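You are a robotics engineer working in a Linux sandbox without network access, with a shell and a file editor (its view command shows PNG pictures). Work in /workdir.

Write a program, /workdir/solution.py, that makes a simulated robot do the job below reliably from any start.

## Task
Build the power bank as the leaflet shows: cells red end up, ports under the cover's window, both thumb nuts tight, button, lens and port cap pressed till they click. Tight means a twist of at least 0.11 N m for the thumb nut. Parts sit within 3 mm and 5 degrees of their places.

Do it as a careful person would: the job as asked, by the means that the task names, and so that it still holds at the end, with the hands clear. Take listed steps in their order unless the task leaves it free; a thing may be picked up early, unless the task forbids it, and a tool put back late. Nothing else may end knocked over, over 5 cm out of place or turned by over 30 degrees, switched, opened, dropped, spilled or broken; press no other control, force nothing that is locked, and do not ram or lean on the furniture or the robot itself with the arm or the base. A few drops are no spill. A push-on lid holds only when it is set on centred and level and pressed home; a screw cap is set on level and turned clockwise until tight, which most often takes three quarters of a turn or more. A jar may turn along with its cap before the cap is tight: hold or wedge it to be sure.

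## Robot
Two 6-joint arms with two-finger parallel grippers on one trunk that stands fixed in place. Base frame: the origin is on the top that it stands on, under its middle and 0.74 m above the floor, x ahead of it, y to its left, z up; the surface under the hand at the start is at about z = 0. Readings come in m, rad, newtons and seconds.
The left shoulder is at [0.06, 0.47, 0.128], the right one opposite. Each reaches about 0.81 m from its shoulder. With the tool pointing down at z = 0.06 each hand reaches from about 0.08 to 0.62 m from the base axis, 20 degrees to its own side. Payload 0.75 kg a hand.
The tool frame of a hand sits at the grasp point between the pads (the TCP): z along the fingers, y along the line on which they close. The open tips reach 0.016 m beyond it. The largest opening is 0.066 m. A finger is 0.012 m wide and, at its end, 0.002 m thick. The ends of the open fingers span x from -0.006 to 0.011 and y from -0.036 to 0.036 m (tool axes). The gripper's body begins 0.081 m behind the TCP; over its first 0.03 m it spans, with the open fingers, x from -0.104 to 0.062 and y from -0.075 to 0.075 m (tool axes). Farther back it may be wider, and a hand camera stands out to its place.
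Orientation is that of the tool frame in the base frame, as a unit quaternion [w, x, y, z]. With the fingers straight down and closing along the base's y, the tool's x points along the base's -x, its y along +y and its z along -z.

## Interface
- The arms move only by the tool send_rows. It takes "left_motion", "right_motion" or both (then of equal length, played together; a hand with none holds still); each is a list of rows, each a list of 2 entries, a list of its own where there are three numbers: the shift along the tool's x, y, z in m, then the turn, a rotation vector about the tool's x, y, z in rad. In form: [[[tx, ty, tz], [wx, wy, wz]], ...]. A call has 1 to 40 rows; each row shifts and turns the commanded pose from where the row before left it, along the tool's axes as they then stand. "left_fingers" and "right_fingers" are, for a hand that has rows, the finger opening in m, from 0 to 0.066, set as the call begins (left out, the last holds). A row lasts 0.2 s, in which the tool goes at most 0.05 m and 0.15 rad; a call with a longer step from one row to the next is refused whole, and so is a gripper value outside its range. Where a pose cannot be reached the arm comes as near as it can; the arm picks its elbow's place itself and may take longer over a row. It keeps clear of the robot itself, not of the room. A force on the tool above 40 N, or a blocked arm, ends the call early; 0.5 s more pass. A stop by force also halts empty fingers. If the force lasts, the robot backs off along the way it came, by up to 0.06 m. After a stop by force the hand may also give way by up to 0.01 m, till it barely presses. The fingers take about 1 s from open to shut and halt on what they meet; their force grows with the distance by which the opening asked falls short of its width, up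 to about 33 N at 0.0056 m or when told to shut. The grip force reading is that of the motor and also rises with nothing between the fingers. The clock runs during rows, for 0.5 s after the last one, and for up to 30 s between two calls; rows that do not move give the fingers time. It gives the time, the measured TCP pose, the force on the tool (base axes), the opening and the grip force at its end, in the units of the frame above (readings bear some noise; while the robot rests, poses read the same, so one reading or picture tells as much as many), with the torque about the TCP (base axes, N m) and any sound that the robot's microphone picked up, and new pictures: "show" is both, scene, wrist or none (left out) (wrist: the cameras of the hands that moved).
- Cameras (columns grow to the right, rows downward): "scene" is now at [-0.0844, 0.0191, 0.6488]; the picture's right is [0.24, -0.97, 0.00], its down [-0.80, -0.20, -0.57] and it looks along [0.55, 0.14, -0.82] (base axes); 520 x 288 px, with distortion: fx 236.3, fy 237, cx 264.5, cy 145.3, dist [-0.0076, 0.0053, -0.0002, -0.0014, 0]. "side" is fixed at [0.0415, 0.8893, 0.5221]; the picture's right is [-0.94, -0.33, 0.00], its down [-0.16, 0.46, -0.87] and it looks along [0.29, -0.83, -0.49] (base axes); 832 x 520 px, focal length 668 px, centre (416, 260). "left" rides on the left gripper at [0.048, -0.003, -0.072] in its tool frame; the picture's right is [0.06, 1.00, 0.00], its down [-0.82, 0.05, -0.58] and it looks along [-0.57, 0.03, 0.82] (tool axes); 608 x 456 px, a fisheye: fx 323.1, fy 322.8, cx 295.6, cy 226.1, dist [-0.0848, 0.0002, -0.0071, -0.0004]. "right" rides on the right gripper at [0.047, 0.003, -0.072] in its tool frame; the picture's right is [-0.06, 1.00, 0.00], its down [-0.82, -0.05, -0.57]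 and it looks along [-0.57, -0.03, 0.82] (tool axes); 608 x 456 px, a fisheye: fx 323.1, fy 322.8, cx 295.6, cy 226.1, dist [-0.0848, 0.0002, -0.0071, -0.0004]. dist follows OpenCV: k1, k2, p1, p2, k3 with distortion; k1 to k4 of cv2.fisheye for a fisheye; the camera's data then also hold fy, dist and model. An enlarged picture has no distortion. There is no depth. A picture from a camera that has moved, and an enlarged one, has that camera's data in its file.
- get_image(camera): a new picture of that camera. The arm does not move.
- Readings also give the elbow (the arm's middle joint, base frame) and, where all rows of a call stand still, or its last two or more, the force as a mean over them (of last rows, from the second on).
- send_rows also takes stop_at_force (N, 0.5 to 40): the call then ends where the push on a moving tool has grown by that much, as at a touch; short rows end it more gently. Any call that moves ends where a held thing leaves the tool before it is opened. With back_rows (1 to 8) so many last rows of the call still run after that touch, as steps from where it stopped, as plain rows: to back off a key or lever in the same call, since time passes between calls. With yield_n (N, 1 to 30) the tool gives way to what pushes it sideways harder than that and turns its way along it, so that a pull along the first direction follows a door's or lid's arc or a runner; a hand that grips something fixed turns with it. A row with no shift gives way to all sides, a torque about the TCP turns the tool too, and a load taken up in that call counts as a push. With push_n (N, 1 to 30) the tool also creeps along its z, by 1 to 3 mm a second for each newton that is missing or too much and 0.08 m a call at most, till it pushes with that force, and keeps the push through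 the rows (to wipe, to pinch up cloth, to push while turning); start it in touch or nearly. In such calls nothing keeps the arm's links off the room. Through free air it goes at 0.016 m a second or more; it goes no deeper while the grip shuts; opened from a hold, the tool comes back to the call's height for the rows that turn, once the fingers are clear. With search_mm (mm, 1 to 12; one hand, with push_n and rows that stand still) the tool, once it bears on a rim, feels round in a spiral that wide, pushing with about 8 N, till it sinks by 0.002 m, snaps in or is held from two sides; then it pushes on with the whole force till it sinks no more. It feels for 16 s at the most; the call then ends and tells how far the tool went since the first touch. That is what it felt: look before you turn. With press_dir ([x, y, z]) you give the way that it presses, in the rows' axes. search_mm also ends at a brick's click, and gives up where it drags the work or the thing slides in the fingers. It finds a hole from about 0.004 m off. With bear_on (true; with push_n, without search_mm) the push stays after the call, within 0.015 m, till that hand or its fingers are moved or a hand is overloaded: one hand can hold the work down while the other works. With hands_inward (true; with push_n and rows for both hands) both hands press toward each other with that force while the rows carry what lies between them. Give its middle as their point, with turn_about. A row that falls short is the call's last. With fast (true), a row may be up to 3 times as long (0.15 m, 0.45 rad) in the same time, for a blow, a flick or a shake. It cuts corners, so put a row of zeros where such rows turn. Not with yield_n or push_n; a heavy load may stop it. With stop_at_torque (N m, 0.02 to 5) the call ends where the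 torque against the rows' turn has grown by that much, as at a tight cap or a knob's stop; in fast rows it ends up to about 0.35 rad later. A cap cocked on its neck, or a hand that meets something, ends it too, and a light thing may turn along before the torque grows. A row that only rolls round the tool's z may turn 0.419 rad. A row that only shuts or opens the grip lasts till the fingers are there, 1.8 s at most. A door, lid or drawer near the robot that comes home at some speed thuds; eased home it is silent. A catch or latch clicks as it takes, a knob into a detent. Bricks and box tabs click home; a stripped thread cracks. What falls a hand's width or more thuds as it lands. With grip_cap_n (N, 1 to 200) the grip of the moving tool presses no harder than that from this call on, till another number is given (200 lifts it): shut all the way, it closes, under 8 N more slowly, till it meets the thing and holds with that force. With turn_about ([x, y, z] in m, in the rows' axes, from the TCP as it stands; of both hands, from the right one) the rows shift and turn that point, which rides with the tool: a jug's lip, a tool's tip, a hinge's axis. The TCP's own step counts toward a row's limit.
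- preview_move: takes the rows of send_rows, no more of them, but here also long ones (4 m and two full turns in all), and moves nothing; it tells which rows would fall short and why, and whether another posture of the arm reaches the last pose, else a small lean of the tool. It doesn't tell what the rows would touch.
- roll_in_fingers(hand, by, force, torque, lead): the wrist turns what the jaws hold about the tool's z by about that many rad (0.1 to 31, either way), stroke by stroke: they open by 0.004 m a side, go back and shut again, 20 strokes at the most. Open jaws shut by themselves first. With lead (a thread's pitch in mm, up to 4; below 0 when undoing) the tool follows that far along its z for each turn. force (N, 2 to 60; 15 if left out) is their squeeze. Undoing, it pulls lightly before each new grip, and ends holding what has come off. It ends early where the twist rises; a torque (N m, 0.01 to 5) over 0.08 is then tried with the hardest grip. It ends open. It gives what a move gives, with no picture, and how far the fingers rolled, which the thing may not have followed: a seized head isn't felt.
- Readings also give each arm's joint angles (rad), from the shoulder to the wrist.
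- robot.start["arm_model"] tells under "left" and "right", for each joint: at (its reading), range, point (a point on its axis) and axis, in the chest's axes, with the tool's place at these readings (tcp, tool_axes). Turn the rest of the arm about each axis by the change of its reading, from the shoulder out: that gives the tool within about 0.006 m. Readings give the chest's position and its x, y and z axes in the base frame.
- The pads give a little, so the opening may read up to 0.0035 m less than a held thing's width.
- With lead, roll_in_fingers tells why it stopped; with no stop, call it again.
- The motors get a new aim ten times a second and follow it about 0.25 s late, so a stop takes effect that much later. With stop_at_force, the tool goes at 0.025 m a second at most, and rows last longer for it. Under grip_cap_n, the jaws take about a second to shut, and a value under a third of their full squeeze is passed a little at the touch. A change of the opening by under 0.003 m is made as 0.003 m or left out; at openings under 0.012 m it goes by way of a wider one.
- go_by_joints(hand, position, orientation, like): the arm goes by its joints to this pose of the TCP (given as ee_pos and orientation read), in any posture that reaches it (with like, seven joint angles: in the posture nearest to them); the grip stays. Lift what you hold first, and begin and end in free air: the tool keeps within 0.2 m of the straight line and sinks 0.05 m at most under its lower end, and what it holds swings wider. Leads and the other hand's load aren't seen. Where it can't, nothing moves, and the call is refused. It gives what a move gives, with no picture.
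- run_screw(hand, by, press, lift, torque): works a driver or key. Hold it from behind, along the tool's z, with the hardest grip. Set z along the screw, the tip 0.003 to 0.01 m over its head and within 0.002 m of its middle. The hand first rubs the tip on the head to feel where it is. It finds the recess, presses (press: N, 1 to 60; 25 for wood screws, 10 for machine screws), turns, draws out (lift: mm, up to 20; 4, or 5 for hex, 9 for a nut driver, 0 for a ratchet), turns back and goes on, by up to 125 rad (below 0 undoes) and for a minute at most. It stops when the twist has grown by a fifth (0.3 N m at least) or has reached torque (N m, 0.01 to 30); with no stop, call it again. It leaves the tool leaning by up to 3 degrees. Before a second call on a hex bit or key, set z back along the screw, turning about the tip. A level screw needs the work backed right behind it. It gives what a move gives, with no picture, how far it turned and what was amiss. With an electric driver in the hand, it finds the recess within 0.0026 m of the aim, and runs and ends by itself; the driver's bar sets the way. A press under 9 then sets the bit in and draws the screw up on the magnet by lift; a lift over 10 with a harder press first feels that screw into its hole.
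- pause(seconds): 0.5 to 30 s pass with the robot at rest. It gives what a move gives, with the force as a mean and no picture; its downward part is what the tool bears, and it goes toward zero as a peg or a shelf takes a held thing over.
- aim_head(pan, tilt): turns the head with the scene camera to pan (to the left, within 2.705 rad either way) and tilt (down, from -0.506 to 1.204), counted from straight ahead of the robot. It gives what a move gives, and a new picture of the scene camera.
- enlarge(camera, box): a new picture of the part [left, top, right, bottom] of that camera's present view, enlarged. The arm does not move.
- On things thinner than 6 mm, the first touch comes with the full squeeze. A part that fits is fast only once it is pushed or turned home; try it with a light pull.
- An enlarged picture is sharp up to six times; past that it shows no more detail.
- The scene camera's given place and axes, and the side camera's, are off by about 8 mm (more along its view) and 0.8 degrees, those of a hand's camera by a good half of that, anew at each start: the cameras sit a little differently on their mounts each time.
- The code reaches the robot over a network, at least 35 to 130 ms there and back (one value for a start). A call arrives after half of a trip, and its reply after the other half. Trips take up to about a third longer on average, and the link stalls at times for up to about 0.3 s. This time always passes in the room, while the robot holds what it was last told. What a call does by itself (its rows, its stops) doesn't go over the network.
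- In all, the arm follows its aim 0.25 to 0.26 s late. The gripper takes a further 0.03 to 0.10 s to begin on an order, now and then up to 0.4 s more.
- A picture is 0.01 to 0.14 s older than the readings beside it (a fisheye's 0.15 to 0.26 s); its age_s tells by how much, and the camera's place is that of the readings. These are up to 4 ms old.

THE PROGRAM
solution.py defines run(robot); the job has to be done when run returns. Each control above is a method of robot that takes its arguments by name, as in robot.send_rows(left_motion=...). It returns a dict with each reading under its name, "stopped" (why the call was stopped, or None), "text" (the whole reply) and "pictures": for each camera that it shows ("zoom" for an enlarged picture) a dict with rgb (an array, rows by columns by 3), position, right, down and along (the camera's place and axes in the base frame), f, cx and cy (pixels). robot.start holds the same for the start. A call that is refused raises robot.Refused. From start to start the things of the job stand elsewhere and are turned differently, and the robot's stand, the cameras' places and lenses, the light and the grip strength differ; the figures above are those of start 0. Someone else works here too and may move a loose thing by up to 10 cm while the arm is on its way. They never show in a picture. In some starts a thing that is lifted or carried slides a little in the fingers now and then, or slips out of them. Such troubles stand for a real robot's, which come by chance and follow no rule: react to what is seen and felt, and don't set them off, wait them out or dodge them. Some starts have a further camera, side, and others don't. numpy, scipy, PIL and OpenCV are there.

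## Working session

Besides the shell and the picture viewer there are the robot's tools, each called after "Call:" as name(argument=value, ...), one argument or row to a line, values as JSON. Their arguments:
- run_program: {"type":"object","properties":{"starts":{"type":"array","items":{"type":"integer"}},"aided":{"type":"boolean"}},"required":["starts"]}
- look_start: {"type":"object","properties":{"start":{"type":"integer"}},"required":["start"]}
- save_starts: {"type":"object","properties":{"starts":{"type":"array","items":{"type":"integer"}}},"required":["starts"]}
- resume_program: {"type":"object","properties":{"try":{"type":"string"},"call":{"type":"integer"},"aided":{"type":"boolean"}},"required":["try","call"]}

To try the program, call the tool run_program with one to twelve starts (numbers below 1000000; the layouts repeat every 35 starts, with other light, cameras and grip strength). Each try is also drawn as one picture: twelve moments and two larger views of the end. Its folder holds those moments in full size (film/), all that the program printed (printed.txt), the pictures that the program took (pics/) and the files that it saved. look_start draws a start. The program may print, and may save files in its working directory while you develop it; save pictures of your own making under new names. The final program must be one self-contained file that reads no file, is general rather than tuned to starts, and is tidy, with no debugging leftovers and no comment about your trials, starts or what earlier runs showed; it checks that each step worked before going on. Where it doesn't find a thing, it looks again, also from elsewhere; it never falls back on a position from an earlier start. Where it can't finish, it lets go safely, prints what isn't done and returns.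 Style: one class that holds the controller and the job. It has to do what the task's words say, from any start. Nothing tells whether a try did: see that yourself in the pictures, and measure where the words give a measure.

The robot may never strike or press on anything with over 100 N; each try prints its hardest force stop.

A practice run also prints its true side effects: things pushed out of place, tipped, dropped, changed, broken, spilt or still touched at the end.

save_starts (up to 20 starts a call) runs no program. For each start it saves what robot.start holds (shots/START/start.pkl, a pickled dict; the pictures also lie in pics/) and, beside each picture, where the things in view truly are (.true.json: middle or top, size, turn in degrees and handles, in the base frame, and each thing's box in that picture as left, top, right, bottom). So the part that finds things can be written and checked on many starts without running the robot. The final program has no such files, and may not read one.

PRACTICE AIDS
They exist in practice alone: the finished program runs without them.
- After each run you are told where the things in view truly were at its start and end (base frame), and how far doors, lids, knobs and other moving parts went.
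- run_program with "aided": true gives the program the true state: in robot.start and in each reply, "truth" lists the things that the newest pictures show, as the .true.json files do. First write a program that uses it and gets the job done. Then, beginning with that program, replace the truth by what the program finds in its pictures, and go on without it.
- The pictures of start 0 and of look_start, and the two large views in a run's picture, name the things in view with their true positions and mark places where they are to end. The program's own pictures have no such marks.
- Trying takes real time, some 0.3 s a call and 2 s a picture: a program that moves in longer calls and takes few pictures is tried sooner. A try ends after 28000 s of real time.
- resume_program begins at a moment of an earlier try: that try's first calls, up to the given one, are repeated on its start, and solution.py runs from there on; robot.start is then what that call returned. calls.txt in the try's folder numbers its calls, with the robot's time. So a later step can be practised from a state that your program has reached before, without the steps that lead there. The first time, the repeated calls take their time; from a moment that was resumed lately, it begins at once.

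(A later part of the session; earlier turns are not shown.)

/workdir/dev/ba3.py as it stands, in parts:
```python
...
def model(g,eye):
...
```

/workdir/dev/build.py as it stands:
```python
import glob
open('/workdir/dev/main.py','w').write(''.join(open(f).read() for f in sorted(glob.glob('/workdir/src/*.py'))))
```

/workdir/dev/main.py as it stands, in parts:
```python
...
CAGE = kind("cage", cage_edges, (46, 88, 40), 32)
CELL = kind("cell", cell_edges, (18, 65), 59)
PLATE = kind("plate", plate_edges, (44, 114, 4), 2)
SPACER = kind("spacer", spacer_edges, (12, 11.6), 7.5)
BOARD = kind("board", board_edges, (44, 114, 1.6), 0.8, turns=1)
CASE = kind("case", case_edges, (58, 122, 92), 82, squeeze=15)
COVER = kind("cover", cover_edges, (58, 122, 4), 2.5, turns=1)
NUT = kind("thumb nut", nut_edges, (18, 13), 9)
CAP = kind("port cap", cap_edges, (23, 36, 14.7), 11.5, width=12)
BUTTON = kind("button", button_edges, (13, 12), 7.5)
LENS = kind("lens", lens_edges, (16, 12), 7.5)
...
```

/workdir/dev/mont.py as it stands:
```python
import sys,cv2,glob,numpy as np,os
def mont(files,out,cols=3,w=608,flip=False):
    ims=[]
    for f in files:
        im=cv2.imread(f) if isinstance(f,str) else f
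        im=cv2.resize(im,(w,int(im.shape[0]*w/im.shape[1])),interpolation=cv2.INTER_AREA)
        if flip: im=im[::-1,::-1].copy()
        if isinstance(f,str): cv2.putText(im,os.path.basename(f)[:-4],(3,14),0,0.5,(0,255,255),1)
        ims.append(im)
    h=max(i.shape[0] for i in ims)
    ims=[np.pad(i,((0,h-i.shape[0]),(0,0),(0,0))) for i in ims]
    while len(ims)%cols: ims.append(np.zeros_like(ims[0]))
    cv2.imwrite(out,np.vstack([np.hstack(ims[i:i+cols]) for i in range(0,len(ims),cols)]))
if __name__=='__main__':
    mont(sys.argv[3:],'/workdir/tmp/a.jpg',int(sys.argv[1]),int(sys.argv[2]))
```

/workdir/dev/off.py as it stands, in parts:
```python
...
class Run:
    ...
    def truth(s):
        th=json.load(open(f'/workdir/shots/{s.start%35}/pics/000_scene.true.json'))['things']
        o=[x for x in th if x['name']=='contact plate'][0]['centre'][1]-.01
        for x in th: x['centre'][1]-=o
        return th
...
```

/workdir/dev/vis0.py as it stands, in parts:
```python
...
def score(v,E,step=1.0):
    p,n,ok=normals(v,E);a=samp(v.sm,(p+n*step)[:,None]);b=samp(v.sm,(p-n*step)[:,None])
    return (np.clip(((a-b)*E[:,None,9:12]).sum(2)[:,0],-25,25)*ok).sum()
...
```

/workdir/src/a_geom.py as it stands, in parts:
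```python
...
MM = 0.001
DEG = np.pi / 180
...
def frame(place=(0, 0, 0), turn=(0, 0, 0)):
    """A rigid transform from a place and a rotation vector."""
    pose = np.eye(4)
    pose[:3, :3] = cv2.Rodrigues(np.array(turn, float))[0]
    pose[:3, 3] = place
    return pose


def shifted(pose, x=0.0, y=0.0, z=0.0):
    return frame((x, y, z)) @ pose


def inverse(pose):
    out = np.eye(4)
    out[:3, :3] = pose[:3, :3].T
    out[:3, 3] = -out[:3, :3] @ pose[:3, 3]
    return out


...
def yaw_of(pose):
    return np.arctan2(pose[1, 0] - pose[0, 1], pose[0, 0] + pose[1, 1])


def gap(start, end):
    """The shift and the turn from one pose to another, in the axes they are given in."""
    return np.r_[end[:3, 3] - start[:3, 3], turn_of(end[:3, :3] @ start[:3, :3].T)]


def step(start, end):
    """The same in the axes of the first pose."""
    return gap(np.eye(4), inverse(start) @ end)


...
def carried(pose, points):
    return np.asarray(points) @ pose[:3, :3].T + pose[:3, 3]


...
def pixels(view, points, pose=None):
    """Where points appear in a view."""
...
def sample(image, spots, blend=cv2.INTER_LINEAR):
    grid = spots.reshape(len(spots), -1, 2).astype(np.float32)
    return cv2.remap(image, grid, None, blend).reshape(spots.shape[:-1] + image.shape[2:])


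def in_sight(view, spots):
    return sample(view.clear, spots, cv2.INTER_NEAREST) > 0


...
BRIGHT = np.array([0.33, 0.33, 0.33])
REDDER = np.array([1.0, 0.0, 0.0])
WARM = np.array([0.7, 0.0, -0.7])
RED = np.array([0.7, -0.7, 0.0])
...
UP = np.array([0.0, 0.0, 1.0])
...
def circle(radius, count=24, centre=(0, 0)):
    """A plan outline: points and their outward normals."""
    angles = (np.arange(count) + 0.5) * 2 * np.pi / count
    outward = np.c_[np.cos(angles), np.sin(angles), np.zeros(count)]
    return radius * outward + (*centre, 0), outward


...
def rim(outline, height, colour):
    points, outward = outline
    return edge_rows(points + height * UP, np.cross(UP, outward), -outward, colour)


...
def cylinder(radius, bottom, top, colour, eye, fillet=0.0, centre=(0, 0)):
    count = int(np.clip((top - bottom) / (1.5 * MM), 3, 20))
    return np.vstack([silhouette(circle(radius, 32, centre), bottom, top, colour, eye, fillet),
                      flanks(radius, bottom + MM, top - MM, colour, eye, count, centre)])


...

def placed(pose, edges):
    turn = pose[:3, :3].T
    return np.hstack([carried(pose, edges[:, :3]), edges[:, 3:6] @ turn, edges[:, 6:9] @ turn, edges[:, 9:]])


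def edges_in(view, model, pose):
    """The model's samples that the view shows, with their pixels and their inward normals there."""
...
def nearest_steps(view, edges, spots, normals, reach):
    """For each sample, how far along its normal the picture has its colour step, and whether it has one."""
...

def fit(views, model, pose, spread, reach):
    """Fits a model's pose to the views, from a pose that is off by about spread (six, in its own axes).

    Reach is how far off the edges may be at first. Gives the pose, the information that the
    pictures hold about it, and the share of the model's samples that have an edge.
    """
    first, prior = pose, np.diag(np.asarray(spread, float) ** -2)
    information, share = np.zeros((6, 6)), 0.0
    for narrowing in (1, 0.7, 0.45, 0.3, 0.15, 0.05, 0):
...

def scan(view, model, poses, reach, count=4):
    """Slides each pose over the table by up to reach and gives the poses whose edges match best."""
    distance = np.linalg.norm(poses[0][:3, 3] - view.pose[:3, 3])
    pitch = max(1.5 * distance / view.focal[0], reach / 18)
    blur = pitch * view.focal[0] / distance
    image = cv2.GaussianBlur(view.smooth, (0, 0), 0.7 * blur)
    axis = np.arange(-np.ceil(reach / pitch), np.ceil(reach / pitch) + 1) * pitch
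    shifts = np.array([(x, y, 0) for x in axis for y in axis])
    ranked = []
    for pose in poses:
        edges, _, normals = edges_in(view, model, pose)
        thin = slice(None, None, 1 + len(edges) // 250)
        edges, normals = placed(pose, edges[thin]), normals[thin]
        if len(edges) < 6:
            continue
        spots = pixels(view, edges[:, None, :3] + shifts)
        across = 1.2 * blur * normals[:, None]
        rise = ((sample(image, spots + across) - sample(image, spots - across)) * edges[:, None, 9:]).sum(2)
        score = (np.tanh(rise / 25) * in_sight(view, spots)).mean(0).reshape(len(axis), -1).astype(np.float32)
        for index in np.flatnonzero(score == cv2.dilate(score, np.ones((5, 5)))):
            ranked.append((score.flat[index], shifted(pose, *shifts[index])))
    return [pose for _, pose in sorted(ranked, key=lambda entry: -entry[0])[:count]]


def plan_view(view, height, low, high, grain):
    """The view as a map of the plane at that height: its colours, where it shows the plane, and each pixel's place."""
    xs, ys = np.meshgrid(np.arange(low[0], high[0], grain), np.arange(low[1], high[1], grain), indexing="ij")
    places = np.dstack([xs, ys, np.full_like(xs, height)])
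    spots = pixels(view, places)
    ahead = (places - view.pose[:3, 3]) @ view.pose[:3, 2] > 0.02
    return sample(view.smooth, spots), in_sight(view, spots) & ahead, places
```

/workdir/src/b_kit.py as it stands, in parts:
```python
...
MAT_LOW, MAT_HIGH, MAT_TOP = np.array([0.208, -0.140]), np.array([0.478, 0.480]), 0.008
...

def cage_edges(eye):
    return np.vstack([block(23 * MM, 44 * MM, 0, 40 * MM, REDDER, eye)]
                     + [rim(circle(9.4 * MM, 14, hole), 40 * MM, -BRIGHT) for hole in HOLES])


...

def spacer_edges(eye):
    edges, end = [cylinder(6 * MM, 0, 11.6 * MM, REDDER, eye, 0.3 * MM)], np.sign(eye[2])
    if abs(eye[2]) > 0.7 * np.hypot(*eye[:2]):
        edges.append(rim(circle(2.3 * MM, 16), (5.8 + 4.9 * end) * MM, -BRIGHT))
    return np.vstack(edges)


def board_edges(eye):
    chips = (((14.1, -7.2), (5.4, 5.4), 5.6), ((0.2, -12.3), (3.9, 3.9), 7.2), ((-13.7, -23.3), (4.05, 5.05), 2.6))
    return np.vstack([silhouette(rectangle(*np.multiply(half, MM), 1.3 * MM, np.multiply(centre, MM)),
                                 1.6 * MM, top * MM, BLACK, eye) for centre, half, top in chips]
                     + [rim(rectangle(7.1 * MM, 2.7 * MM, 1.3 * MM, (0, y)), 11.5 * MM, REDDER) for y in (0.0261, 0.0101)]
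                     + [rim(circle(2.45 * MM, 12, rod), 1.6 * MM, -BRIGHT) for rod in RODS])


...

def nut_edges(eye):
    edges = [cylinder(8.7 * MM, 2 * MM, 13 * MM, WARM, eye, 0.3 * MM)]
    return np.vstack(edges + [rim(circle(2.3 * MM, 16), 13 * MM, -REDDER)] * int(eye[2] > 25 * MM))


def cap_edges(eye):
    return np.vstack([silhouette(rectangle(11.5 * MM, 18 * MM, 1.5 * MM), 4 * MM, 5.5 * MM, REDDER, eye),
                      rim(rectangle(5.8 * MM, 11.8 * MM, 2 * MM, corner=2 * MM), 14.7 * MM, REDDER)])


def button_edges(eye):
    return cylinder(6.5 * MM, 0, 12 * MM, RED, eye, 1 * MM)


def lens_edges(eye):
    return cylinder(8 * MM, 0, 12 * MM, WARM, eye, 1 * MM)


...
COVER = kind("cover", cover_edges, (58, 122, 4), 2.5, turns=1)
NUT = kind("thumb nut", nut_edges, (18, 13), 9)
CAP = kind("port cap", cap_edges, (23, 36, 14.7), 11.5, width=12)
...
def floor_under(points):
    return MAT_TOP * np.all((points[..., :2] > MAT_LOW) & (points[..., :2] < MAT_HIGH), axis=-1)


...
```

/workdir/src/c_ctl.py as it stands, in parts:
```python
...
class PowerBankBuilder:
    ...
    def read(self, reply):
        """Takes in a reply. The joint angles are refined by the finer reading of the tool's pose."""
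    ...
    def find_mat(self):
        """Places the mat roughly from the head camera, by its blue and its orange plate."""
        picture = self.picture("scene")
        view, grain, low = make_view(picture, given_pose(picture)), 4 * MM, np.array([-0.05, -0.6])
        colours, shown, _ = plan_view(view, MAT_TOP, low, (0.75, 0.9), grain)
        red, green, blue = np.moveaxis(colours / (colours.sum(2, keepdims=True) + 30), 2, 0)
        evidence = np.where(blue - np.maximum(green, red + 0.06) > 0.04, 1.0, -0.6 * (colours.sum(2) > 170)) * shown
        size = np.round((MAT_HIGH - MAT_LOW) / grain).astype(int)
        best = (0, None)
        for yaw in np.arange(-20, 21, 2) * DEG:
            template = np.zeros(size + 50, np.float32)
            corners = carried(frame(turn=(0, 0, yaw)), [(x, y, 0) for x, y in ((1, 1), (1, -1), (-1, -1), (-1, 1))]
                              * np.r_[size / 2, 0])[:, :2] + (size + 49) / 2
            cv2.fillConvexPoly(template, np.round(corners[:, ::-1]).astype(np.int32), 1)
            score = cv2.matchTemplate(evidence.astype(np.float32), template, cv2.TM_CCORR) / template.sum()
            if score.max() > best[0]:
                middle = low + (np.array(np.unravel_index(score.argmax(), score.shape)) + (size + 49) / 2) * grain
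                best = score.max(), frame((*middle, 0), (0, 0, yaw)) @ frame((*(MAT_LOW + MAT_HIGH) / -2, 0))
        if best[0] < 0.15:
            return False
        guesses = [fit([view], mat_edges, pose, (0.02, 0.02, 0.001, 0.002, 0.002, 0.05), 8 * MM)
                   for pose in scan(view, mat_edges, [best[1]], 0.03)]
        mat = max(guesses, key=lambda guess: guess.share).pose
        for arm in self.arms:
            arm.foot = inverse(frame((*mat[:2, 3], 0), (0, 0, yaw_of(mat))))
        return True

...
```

View /workdir/tmp/a.jpg

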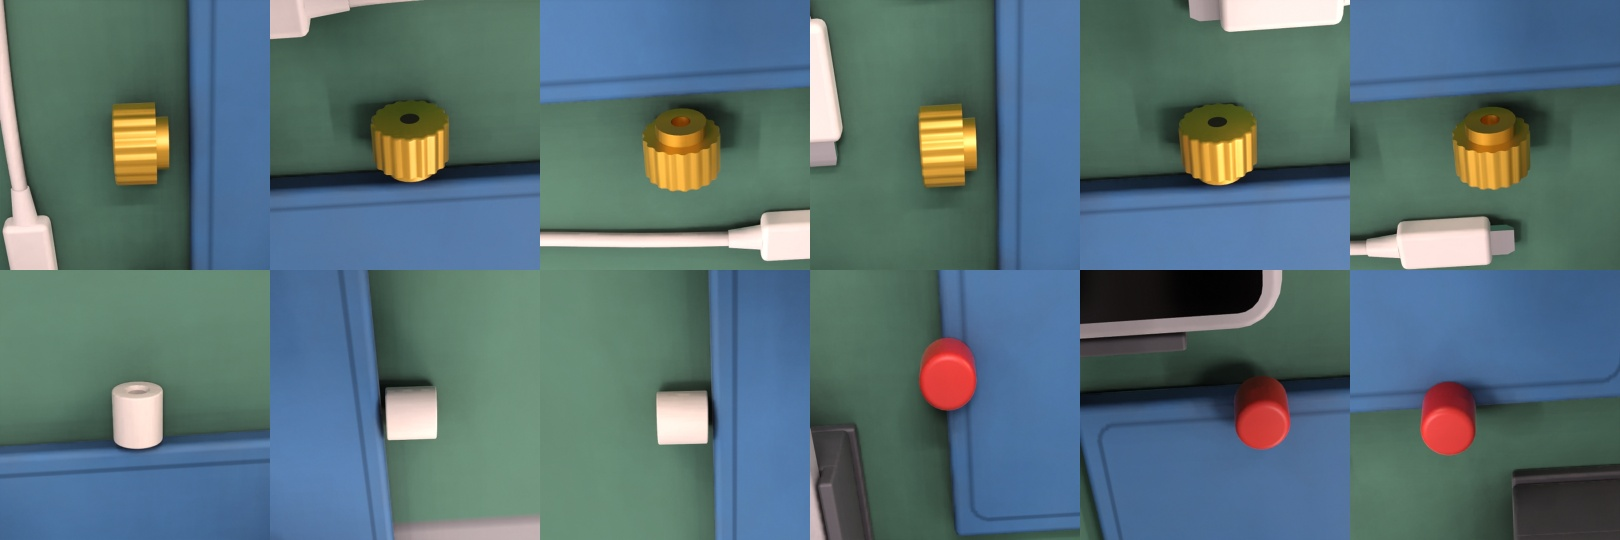

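```bash
cd /workdir; python3 - <<'E'
s=open('src/a_geom.py').read()
a=s.index("def fit(views");b=s.index("def scan(view")
s=s[:a]+'''def edge_misses(views, model, pose, pixel_reach, reach):
    """For the samples that have an edge within reach: how each moves with the pose, its miss and
    the reach, in pixels. Also gives the number of samples in sight."""
    found_rows, total = [np.zeros((0, 8))], 0
    for view in views:
        edges, spots, normals = edges_in(view, model, pose)
        if len(edges):
            camera = inverse(pose) @ view.pose
            width = pixel_reach + reach * view.focal[0] / np.median(np.linalg.norm(edges[:, :3] - camera[:3, 3], axis=1))
            miss, found = nearest_steps(view, edges, spots, normals, width)
            moved = pixels(view, edges[:, None, :3] + 1e-5 * np.eye(3), camera) - spots[:, None]
            slope = (moved * normals[:, None]).sum(2) / 1e-5
            found_rows.append(np.c_[slope, np.cross(edges[:, :3], slope), miss, np.full(len(miss), width)][found])
            total += len(edges)
    rows = np.vstack(found_rows)
    return rows[:, :6], rows[:, 6], rows[:, 7], total


def fit(views, model, pose, spread, reach):
    """Fits a model's pose to the views, from a pose that is off by about spread (six, in its own axes).

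    Reach is how far off the edges may be at first. Gives the pose, the information that the pictures
    hold about it, the share of the model's samples that have an edge, and their lead over the others.
    """
    first, prior = pose, np.diag(np.asarray(spread, float) ** -2)
    for narrowing in (1, 0.7, 0.45, 0.3, 0.15, 0.05, 0):
        rows, misses, widths, _ = edge_misses(views, model, pose, 1.5, 0.15 * MM + narrowing * reach)
        change, so_far = np.zeros(6), step(first, pose)
        for _ in range(4):
            weights = 1 / (1 + (4 * (misses - rows @ change) / widths) ** 2) / (0.3 * widths) ** 2
            information = rows.T @ (rows * weights[:, None])
            change = np.linalg.solve(information + prior, rows.T @ (weights * misses) - prior @ so_far)
        pose = pose @ frame(change[:3], change[3:])
    _, misses, widths, total = edge_misses(views, model, pose, 1.0, 0.5 * MM)
    hits = (np.abs(misses) < 0.6 * widths).sum()
    return SimpleNamespace(pose=pose, information=information, share=hits / max(total, 12), lead=2 * hits - total, count=total)


'''+s[b:]
a=s.index("def plan_view(")
s=s[:a]+'''def grid(low, high, grain, height=0.0):
    xs, ys = np.meshgrid(np.arange(low[0], high[0], grain), np.arange(low[1], high[1], grain), indexing="ij")
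    return np.dstack([xs, ys, np.full_like(xs, height)])


def mosaic(views, places):
    """The colours of places, mostly from the nearest and steepest views, and which of the places are in sight."""
    total, weights = 0.0, 0.0
    for view in views:
        spots, ray = pixels(view, places), view.pose[:3, 3] - places
        weight = in_sight(view, spots) * (ray @ view.pose[:3, 2] < 0) * (ray[..., 2] / (ray ** 2).sum(2)) ** 3
        total, weights = total + weight[..., None] * sample(view.smooth, spots), weights + weight
    return total / (weights[..., None] + 1e-9), weights > 0


def patches(evidence, shown, half, yaws):
    """Where a map stands out from its surroundings over an oblong of these half sides, in map pixels.
    Gives the contrast, the pixel and the yaw of each such place, best first."""
    size = int(np.hypot(*half)) + 4
    offsets, scores = grid((-size, -size), (size + 1, size + 1), 1), []
    layers = np.dstack([evidence * shown, shown]).astype(np.float32)
    for yaw in yaws:
        local = np.abs(carried(frame(turn=(0, 0, -yaw)), offsets))[..., :2]
        outside = (local - half).max(2) if len(yaws) > 1 else np.hypot(*local.T) - half[0]
        inner, outer = (cv2.filter2D(layers, -1, (mask / mask.sum()).astype(np.float32))
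                        for mask in (outside < -0.2, (outside > 0.8) & (outside < 3.3)))
        contrast = inner[..., 0] / (inner[..., 1] + 0.01) - outer[..., 0] / (outer[..., 1] + 0.01)
        scores.append(contrast * (np.minimum(inner[..., 1], outer[..., 1]) > 0.4))
    best, width = np.max(scores, axis=0), 2 * int(half[0] + 1.5) + 1
    peaks = np.argwhere((best == cv2.dilate(best, np.ones((width, width)))) & (best > 0))
    return sorted(((best[i, j], (i, j), yaws[np.argmax([score[i, j] for score in scores])]) for i, j in peaks), reverse=True)
'''
s=s.replace('''def placed(pose, edges):''','''def clear_of(edges, eye, radius, bottom, top):
    """The samples that the eye sees neither before nor behind an upright cylinder."""
    sight = (eye - edges[:, :3]) / np.linalg.norm(eye - edges[:, :3], axis=1, keepdims=True)
    line = edges[:, None, :3] + np.linspace(-0.02, 0.02, 41)[:, None] * sight[:, None]
    return edges[~np.any((np.hypot(line[..., 0], line[..., 1]) < radius) & (line[..., 2] > bottom) & (line[..., 2] < top), axis=1)]


def placed(pose, edges):''')
s=s.replace('''def gap(start, end):''','''def tilt_of(pose):
    return np.arccos(np.clip(pose[2, 2], -1, 1))


def gap(start, end):''')
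open('src/a_geom.py','w').write(s)

s=open('src/c_ctl.py').read()
s=s.replace("colours, shown, _ = plan_view(view, MAT_TOP, low, (0.75, 0.9), grain)","colours, shown = mosaic([view], grid(low, (0.75, 0.9), grain, MAT_TOP))")
open('src/c_ctl.py','w').write(s)

s=open('src/b_kit.py').read()
a=s.index("def nut_edges");b=s.index("def cap_edges")
s=s[:a]+'''def bore(radius, height, eye, end):
    """The mouth of a bore in a part's top (end 1) or underside (end -1), if the eye sees it well."""
    steep = end * (eye[2] - height) > 0.35 * np.hypot(*eye[:2])
    return rim(circle(radius, 16), height, -BRIGHT)[:16 * steep]


def nut_edges(eye):
    return np.vstack([clear_of(cylinder(8.7 * MM, 3 * MM, 13 * MM, WARM, eye, 0.3 * MM), eye, 5.5 * MM, 0, 3 * MM),
                      clear_of(cylinder(5.5 * MM, 0, 3 * MM, WARM, eye, 0.2 * MM), eye, 9 * MM, 3 * MM, 13 * MM),
                      bore(2.3 * MM, 13 * MM, eye, 1), bore(2.3 * MM, 0, eye, -1)])


'''+s[b:]
a=s.index("def spacer_edges");b=s.index("def board_edges")
s=s[:a]+'''def spacer_edges(eye):
    ends = [bore(2.3 * MM, (5.8 + 4.9 * end) * MM, eye, end) for end in (1, -1)]
    return np.vstack([cylinder(6 * MM, 0, 11.6 * MM, REDDER, eye, 0.3 * MM), *ends])


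'''+s[b:]
s=s.replace("return cylinder(6.5 * MM, 0, 12 * MM, RED, eye, 1 * MM)","return np.vstack([cylinder(6.5 * MM, 0, 12 * MM, RED, eye, 1 * MM), bore(3.2 * MM, 0, eye, -1)])")
s=s.replace("return cylinder(8 * MM, 0, 12 * MM, WARM, eye, 1 * MM)","return np.vstack([cylinder(8 * MM, 0, 12 * MM, WARM, eye, 1 * MM), bore(4.7 * MM, 0, eye, -1)])")
a=s.index("def bore(");b=s.index("def nut_edges");bore=s[a:b];s=s[:a]+s[b:];s=s.replace("def cage_edges",bore+"def cage_edges")
open('src/b_kit.py','w').write(s)
E
python3 dev/build.py; cd dev
sed -i 's/^def ortho.*/def plan_view(v,z,lo,hi,g):\n    p=grid(lo,hi,g,z);return (*mosaic([v],p),p)\n&/' off.py
cat > t18.py <<'E'
from off import *
T={'orange':lambda r,g,b:r-np.maximum(b,1.2*g),'white':lambda r,g,b:np.minimum(r,np.minimum(g,b)),'black':lambda r,g,b:-np.maximum(r,np.maximum(g,b)),
 'yellow':lambda r,g,b:np.minimum(r,g)-b,'red':lambda r,g,b:r-np.maximum(g,b),'green':lambda r,g,b:g-np.maximum(r,b)}
M=[('case','orange',46,29,61),('cage','white',30,23,44),('cover','black',14,29,61),('plate','yellow',14,22,57),('ring','red',64,7,7),('lcell','green',9,9,32),('cap','white',7,11.5,18),('yel','yellow',7,8.5,8.5),('button','red',7,6.5,6.5),('spacer','white',7,6,6)]
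for d in sys.argv[1:]:
    r=Run(d);ls=[l for l in r.looks if l['box'] is None and l['n']<100];ls=[l for l in ls if l['arm']=='left'][-9:]+[l for l in ls if l['arm']=='right'][-3:];vs=[r.view(l['n']) for l in ls]
    print(d,[(t['name'][:9],*(np.array(t['centre'][:2])*1000).round().astype(int).tolist(),t['yaw']) for t in r.truth() if t['name'] in('cell cage','orange case','spacer','thumb nut')])
    ims=[]
    for name,t,h,a,b in M:
        t0=time.time();p=grid((.1,-.3),(.5,.62),.002);p[...,2]=floor_under(p)+h*MM;c,ok=mosaic(vs,p);e=T[t](*np.moveaxis(c,2,0))
        P=patches(e,ok,np.array([a,b])/2,np.arange(0,180,10 if a!=b else 180)*DEG)
        print(' ',name,' '.join('%.0f(%.0f,%.0f%s)'%(s,*p[ij][:2]*1000,'' if a==b else ',%.0f'%(y/DEG)) for s,ij,y in P[:10 if name in('ring','spacer') else 4]))
        if name in('case','cage','ring','spacer'): ims.append(np.ascontiguousarray(c[::-1,::-1,::-1]).astype(np.uint8))
    print(time.time()-t0)
mont(ims,'/workdir/tmp/a.jpg',2,700)
E
python3 t18.py 023_start0 023_start13
```

```text
023_start0 [('cell cage', 456, 183, -122.0), ('spacer', 325, -149, -97.0), ('spacer', 215, -84, 175.0), ('orange ca', 413, 405, -90.0), ('thumb nut', 241, -150, -64.0)]
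  case 55(388,406,0) 54(262,6,0) 47(464,406,0) 41(304,158,0)
  cage 71(198,618,90) 57(496,-210,90) 50(252,10,0) 44(198,324,0)
  cover 49(124,458,50) 48(306,170,0) 43(480,-262,90) 42(418,10,0)
  plate 109(250,10,0) 50(398,410,0) 44(194,302,0) 36(300,166,0)
  ring 138(248,290) 135(248,340) 123(248,390) 113(300,340) 112(300,290) 111(300,390) 109(300,440) 105(264,478) 62(404,-98) 53(250,64)
  lcell 33(498,472,90) 27(202,-76,0) 26(202,384,0) 26(244,314,10)
  cap 93(366,-234,70) 74(208,618,90) 73(362,-180,80) 65(166,618,90)
  yel 126(432,108) 85(240,-150) 85(424,-134) 69(266,60)
  button 140(432,-92) 57(268,62) 55(388,460) 55(334,34)
  spacer 128(326,-150) 100(374,-184) 99(214,-84) 94(358,-184) 86(298,202) 85(298,138) 84(298,160) 80(298,180) 74(318,160) 74(336,34)
0.13673686981201172
023_start13 [('cell cage', 454, 376, -121.0), ('spacer', 281, -67, -27.0), ('spacer', 201, -59, 90.0), ('orange ca', 362, 394, 90.0), ('thumb nut', 316, -132, 61.0)]
  case 51(402,394,0) 48(262,8,0) 42(306,166,0) 37(398,16,0)
  cage 65(498,-208,90) 53(252,24,0) 43(206,618,90) 42(176,324,90)
  cover 47(120,358,140) 45(308,170,0) 45(418,10,0) 38(488,-262,90)
  plate 86(250,10,0) 37(350,398,0) 34(300,166,0) 31(192,302,0)
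  ring 122(248,340) 122(248,290) 118(248,390) 111(292,256) 104(282,328) 101(300,440) 100(300,390) 54(390,118) 51(306,-128) 51(250,66)
  lcell 40(250,522,0) 26(498,-132,90) 24(498,228,90) 24(376,406,0)
  cap 80(368,-236,90) 67(498,-230,90) 66(496,-204,90) 62(364,-184,70)
  yel 150(414,128) 119(316,-132) 79(422,-152) 59(282,-66)
  button 80(472,-148) 62(282,-66) 56(314,-130) 55(418,128)
  spacer 116(200,-58) 99(280,-66) 94(374,-184) 91(298,138) 90(298,160) 88(298,202) 87(358,-184) 84(298,180) 82(318,160) 79(238,-18)
0.12106490135192871
```

View /workdir/tmp/a.jpg

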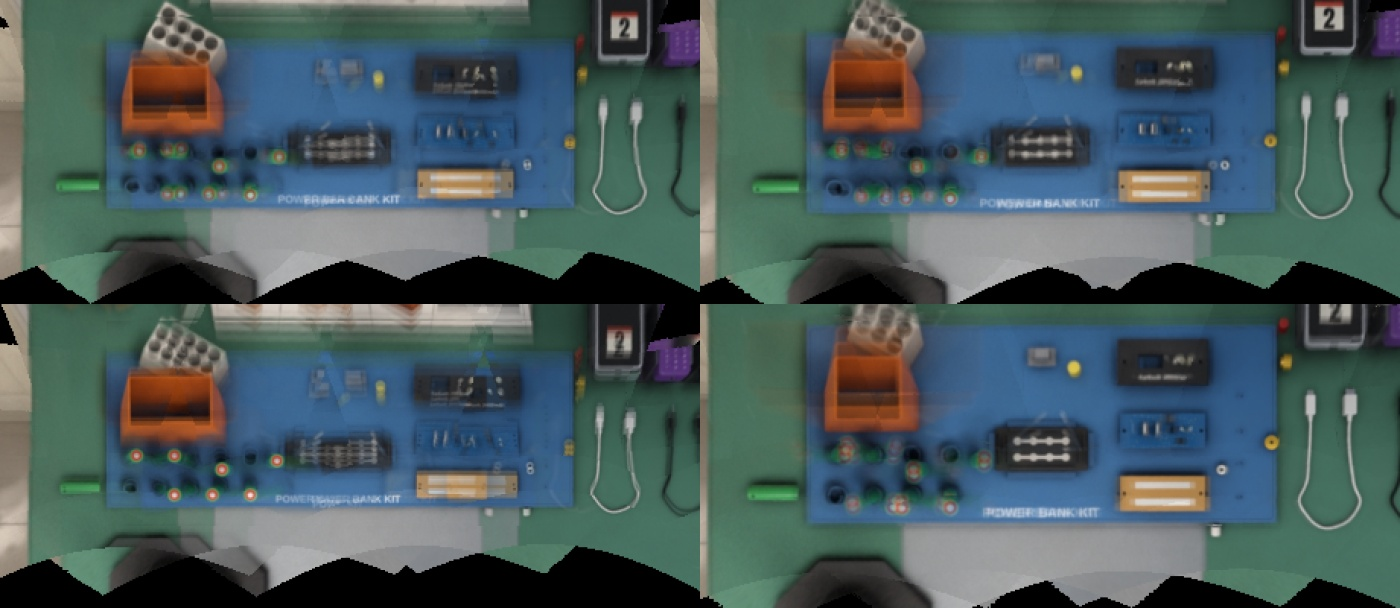

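```bash
cd /workdir; python3 - <<'E'
s=open('src/a_geom.py').read()
a=s.index("def patches(")
s=s[:a]+'''def matches(views, model, rests, floor, count):
    """Tries a model, in each of its resting poses, all over the floor (a grid of places) and gives
    the best matches of its outline, as seen from above, with the mosaic at the outline's height."""
    grain, margin, size = floor[1, 0, 0] - floor[0, 0, 0], 50, floor.shape[:2]
    gradients, rises = {}, {}
    best, chosen = np.zeros(size, np.float32), np.zeros(size, int)
    for index, rest in enumerate(rests):
        edges = placed(rest, model(carried(inverse(rest), UP)))
        edges = edges[::1 + len(edges) // 130]
        level = round(np.median(edges[:, 2]) / (4 * MM))
        if level not in gradients:
            colours, shown = mosaic(views, floor + 4 * MM * level * UP)
            inside = cv2.erode(shown.astype(np.uint8), np.ones((3, 3)))[..., None]
            gradients[level] = [slope * inside for slope in np.gradient(colours, axis=(0, 1))]
        score = np.zeros(size, np.float32)
        headings = np.round(np.arctan2(edges[:, 7], edges[:, 6]) / (np.pi / 8)) % 16 * np.pi / 8
        for (i, j), heading, colour in zip(np.round(edges[:, :2] / grain).astype(int) + margin, headings, edges[:, 9:]):
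            key = level, heading, tuple(colour)
            if key not in rises:
                rise = (np.cos(heading) * gradients[level][0] + np.sin(heading) * gradients[level][1]) @ colour
                rises[key] = np.pad(np.tanh(rise / 12).astype(np.float32), margin)
            score += rises[key][i:i + size[0], j:j + size[1]]
        score /= len(edges)
        chosen[score > best] = index
        best = np.maximum(best, score)
    peaks = np.argwhere((best == cv2.dilate(best, np.ones((9, 9)))) & (best > 0.1))
    peaks = peaks[np.argsort(-best[tuple(peaks.T)])[:count]]
    return [(best[i, j], shifted(rests[chosen[i, j]], *floor[i, j])) for i, j in peaks]
'''
open('src/a_geom.py','w').write(s)
E
python3 dev/build.py; cd dev
cat > t18.py <<'E'
from off import *
def rests(k,lift=0):
    if not k.round: return [frame((0,0,lift),(0,0,y*DEG)) for y in range(0,360//len(k.alike),4 if k is not CAP else 10)]
    return [np.eye(4)]
def lying(k): return [frame((0,0,k.half[0]),(0,0,y*DEG))@frame(turn=(np.pi/2,0,0))@frame((0,0,-k.height/2)) for y in range(0,360 if k is NUT else 180,6 if k is CELL else 22)]
for d in sys.argv[1:]:
    r=Run(d);ls=[l for l in r.looks if l['box'] is None and l['n']<100];ls=[l for l in ls if l['arm']=='left'][-9:]+[l for l in ls if l['arm']=='right'][-3:];vs=[r.view(l['n']) for l in ls]
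    print(d,[(t['name'][:9],*(np.array(t['centre'][:2])*1000).round().astype(int).tolist(),t['yaw']) for t in r.truth() if t['name'] in('cell cage','orange case','spacer','thumb nut')])
    p=grid((.1,-.3),(.5,.62),.0015);p[...,2]=floor_under(p)
    for k,R,n in [(CASE,rests(CASE),3),(CAGE,rests(CAGE),3),(COVER,rests(COVER,.012),3),(PLATE,rests(PLATE,.012),3),(BOARD,rests(BOARD,.012),3),(CELL,rests(CELL),10),(CELL,lying(CELL),3),(CAP,rests(CAP),4)]+[(k,rests(k)+lying(k),6) for k in(NUT,LENS,BUTTON,SPACER)]:
        t0=time.time();P=matches(vs,k.edges,R,p,n)
        print(' %.1fs'%(time.time()-t0),k.name,' '.join('%.2f(%.0f,%.0f%s)'%(s,*carried(q,k.height/2*UP)[:2]*1000,',L'*int(q[2,2]<.5) if k.round else ',%.0f'%(yaw_of(q)/DEG)) for s,q in P))
E
python3 t18.py 023_start0 023_start13 023_start12
```

```text
023_start0 [('cell cage', 456, 183, -122.0), ('spacer', 325, -149, -97.0), ('spacer', 215, -84, 175.0), ('orange ca', 413, 405, -90.0), ('thumb nut', 241, -150, -64.0)]
 0.6s case 0.54(412,405,0) 0.30(381,438,88) 0.28(342,-160,88)
 0.5s cage 0.67(456,183,148) 0.51(444,165,148) 0.50(438,194,148)
 0.8s cover 0.79(418,9,0) 0.56(301,171,-8) 0.54(420,-31,180)
 0.5s plate 0.99(252,11,0) 0.39(232,9,0) 0.34(271,11,4)
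 0.7s board 0.76(330,11,0) 0.43(331,47,-176) 0.40(492,-220,180)
 0.3s cell 0.96(249,290) 0.94(300,290) 0.93(249,390) 0.93(249,341) 0.91(300,390) 0.91(300,341) 0.91(300,440) 0.87(264,479) 0.43(253,-142) 0.39(252,63)
 0.3s cell 0.58(250,11,L) 0.43(273,8,L) 0.36(243,33,L)
 0.3s port cap 0.63(376,161,60) 0.61(307,360,90) 0.60(238,360,90) 0.56(369,-235,60)
 0.3s thumb nut 0.91(424,-135) 0.86(430,108,L) 0.81(241,-148,L) 0.79(429,-93,L) 0.74(250,24,L) 0.74(250,35,L)
 0.3s lens 0.97(429,-93) 0.96(429,108) 0.89(423,-135) 0.86(241,-150) 0.83(234,291) 0.76(261,479)
 0.5s button 0.93(429,-91) 0.64(270,38,L) 0.63(270,14,L) 0.63(270,-9,L) 0.62(319,-12) 0.62(231,36,L)
 0.5s spacer 1.00(325,-148) 1.00(216,-84) 0.88(226,138,L) 0.87(432,-91,L) 0.86(226,102) 0.85(225,159,L)
023_start13 [('cell cage', 454, 376, -121.0), ('spacer', 281, -67, -27.0), ('spacer', 201, -59, 90.0), ('orange ca', 362, 394, 90.0), ('thumb nut', 316, -132, 61.0)]
 0.5s case 0.66(361,395,0) 0.35(361,386,0) 0.30(360,425,0)
 0.5s cage 0.72(453,375,148) 0.58(442,357,148) 0.56(463,393,148)
 0.8s cover 0.81(418,9,0) 0.56(313,168,8) 0.56(418,-31,180)
 0.5s plate 0.96(252,11,0) 0.37(232,11,0) 0.33(271,11,176)
 0.7s board 0.75(330,11,0) 0.43(333,48,180) 0.41(424,6,168)
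 0.2s cell 0.95(282,327) 0.94(249,290) 0.93(292,255) 0.93(300,440) 0.91(249,390) 0.91(300,390) 0.91(249,339) 0.38(307,-129) 0.36(252,65) 0.34(391,119)
 0.3s cell 0.44(250,522,L) 0.41(250,11,L) 0.36(394,-148,L)
 0.3s port cap 0.60(238,359,90) 0.59(432,171,0) 0.58(306,425,110) 0.54(369,-235,60)
 0.3s thumb nut 0.99(316,-132) 0.88(414,128,L) 0.77(421,-151,L) 0.71(282,-67) 0.67(468,-147,L) 0.66(250,20,L)
 0.2s lens 0.98(412,126) 0.98(316,-132) 0.94(421,-151) 0.82(468,-147) 0.76(282,-67) 0.71(250,23,L)
 0.4s button 0.87(471,-147) 0.56(282,-67) 0.55(231,6,L) 0.55(231,27,L) 0.55(231,-4,L) 0.55(231,354,L)
 0.4s spacer 1.00(282,-67) 0.89(423,-151,L) 0.86(415,128,L) 0.86(226,102) 0.85(201,-58,L) 0.84(223,147,L)
023_start12 [('cell cage', 418, 270, -90.0), ('spacer', 208, -151, 111.0), ('spacer', 201, -84, 88.0), ('orange ca', 413, 405, -90.0), ('thumb nut', 334, -152, 179.0)]
 0.4s case 0.57(412,405,0) 0.28(382,438,88) 0.27(424,405,0)
 0.5s cage 0.91(418,270,0) 0.68(418,249,0) 0.64(418,291,0)
 0.8s cover 0.80(418,9,0) 0.55(387,-22,92) 0.55(313,170,8)
 0.5s plate 0.96(252,11,0) 0.35(229,11,0) 0.33(271,11,176)
 0.6s board 0.76(330,11,0) 0.43(333,48,180) 0.41(450,-198,96)
 0.2s cell 0.95(300,290) 0.93(300,341) 0.93(300,441) 0.92(249,341) 0.92(249,290) 0.92(300,390) 0.92(249,390) 0.68(222,450) 0.37(358,-144) 0.35(250,-52)
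 0.3s cell 0.45(360,-151,L) 0.42(250,11,L) 0.38(348,-150,L)
 0.3s port cap 0.62(307,360,90) 0.60(384,159,60) 0.58(369,-235,60) 0.57(238,360,90)
 0.2s thumb nut 0.85(430,119,L) 0.83(333,-153,L) 0.82(381,-153,L) 0.81(432,-139,L) 0.67(235,-42,L) 0.66(250,-15,L)
 0.2s lens 0.98(333,-153) 0.97(429,119) 0.96(381,-153) 0.91(432,-139) 0.79(198,443) 0.73(234,291)
 0.4s button 0.89(433,-139,L) 0.65(337,-153) 0.62(208,-151) 0.60(328,-153) 0.59(387,-153) 0.56(231,-13,L)
 0.5s spacer 1.00(208,-151) 0.91(432,-139,L) 0.91(199,-84,L) 0.90(334,-153,L) 0.89(384,-153,L) 0.84(358,-183,L)
```

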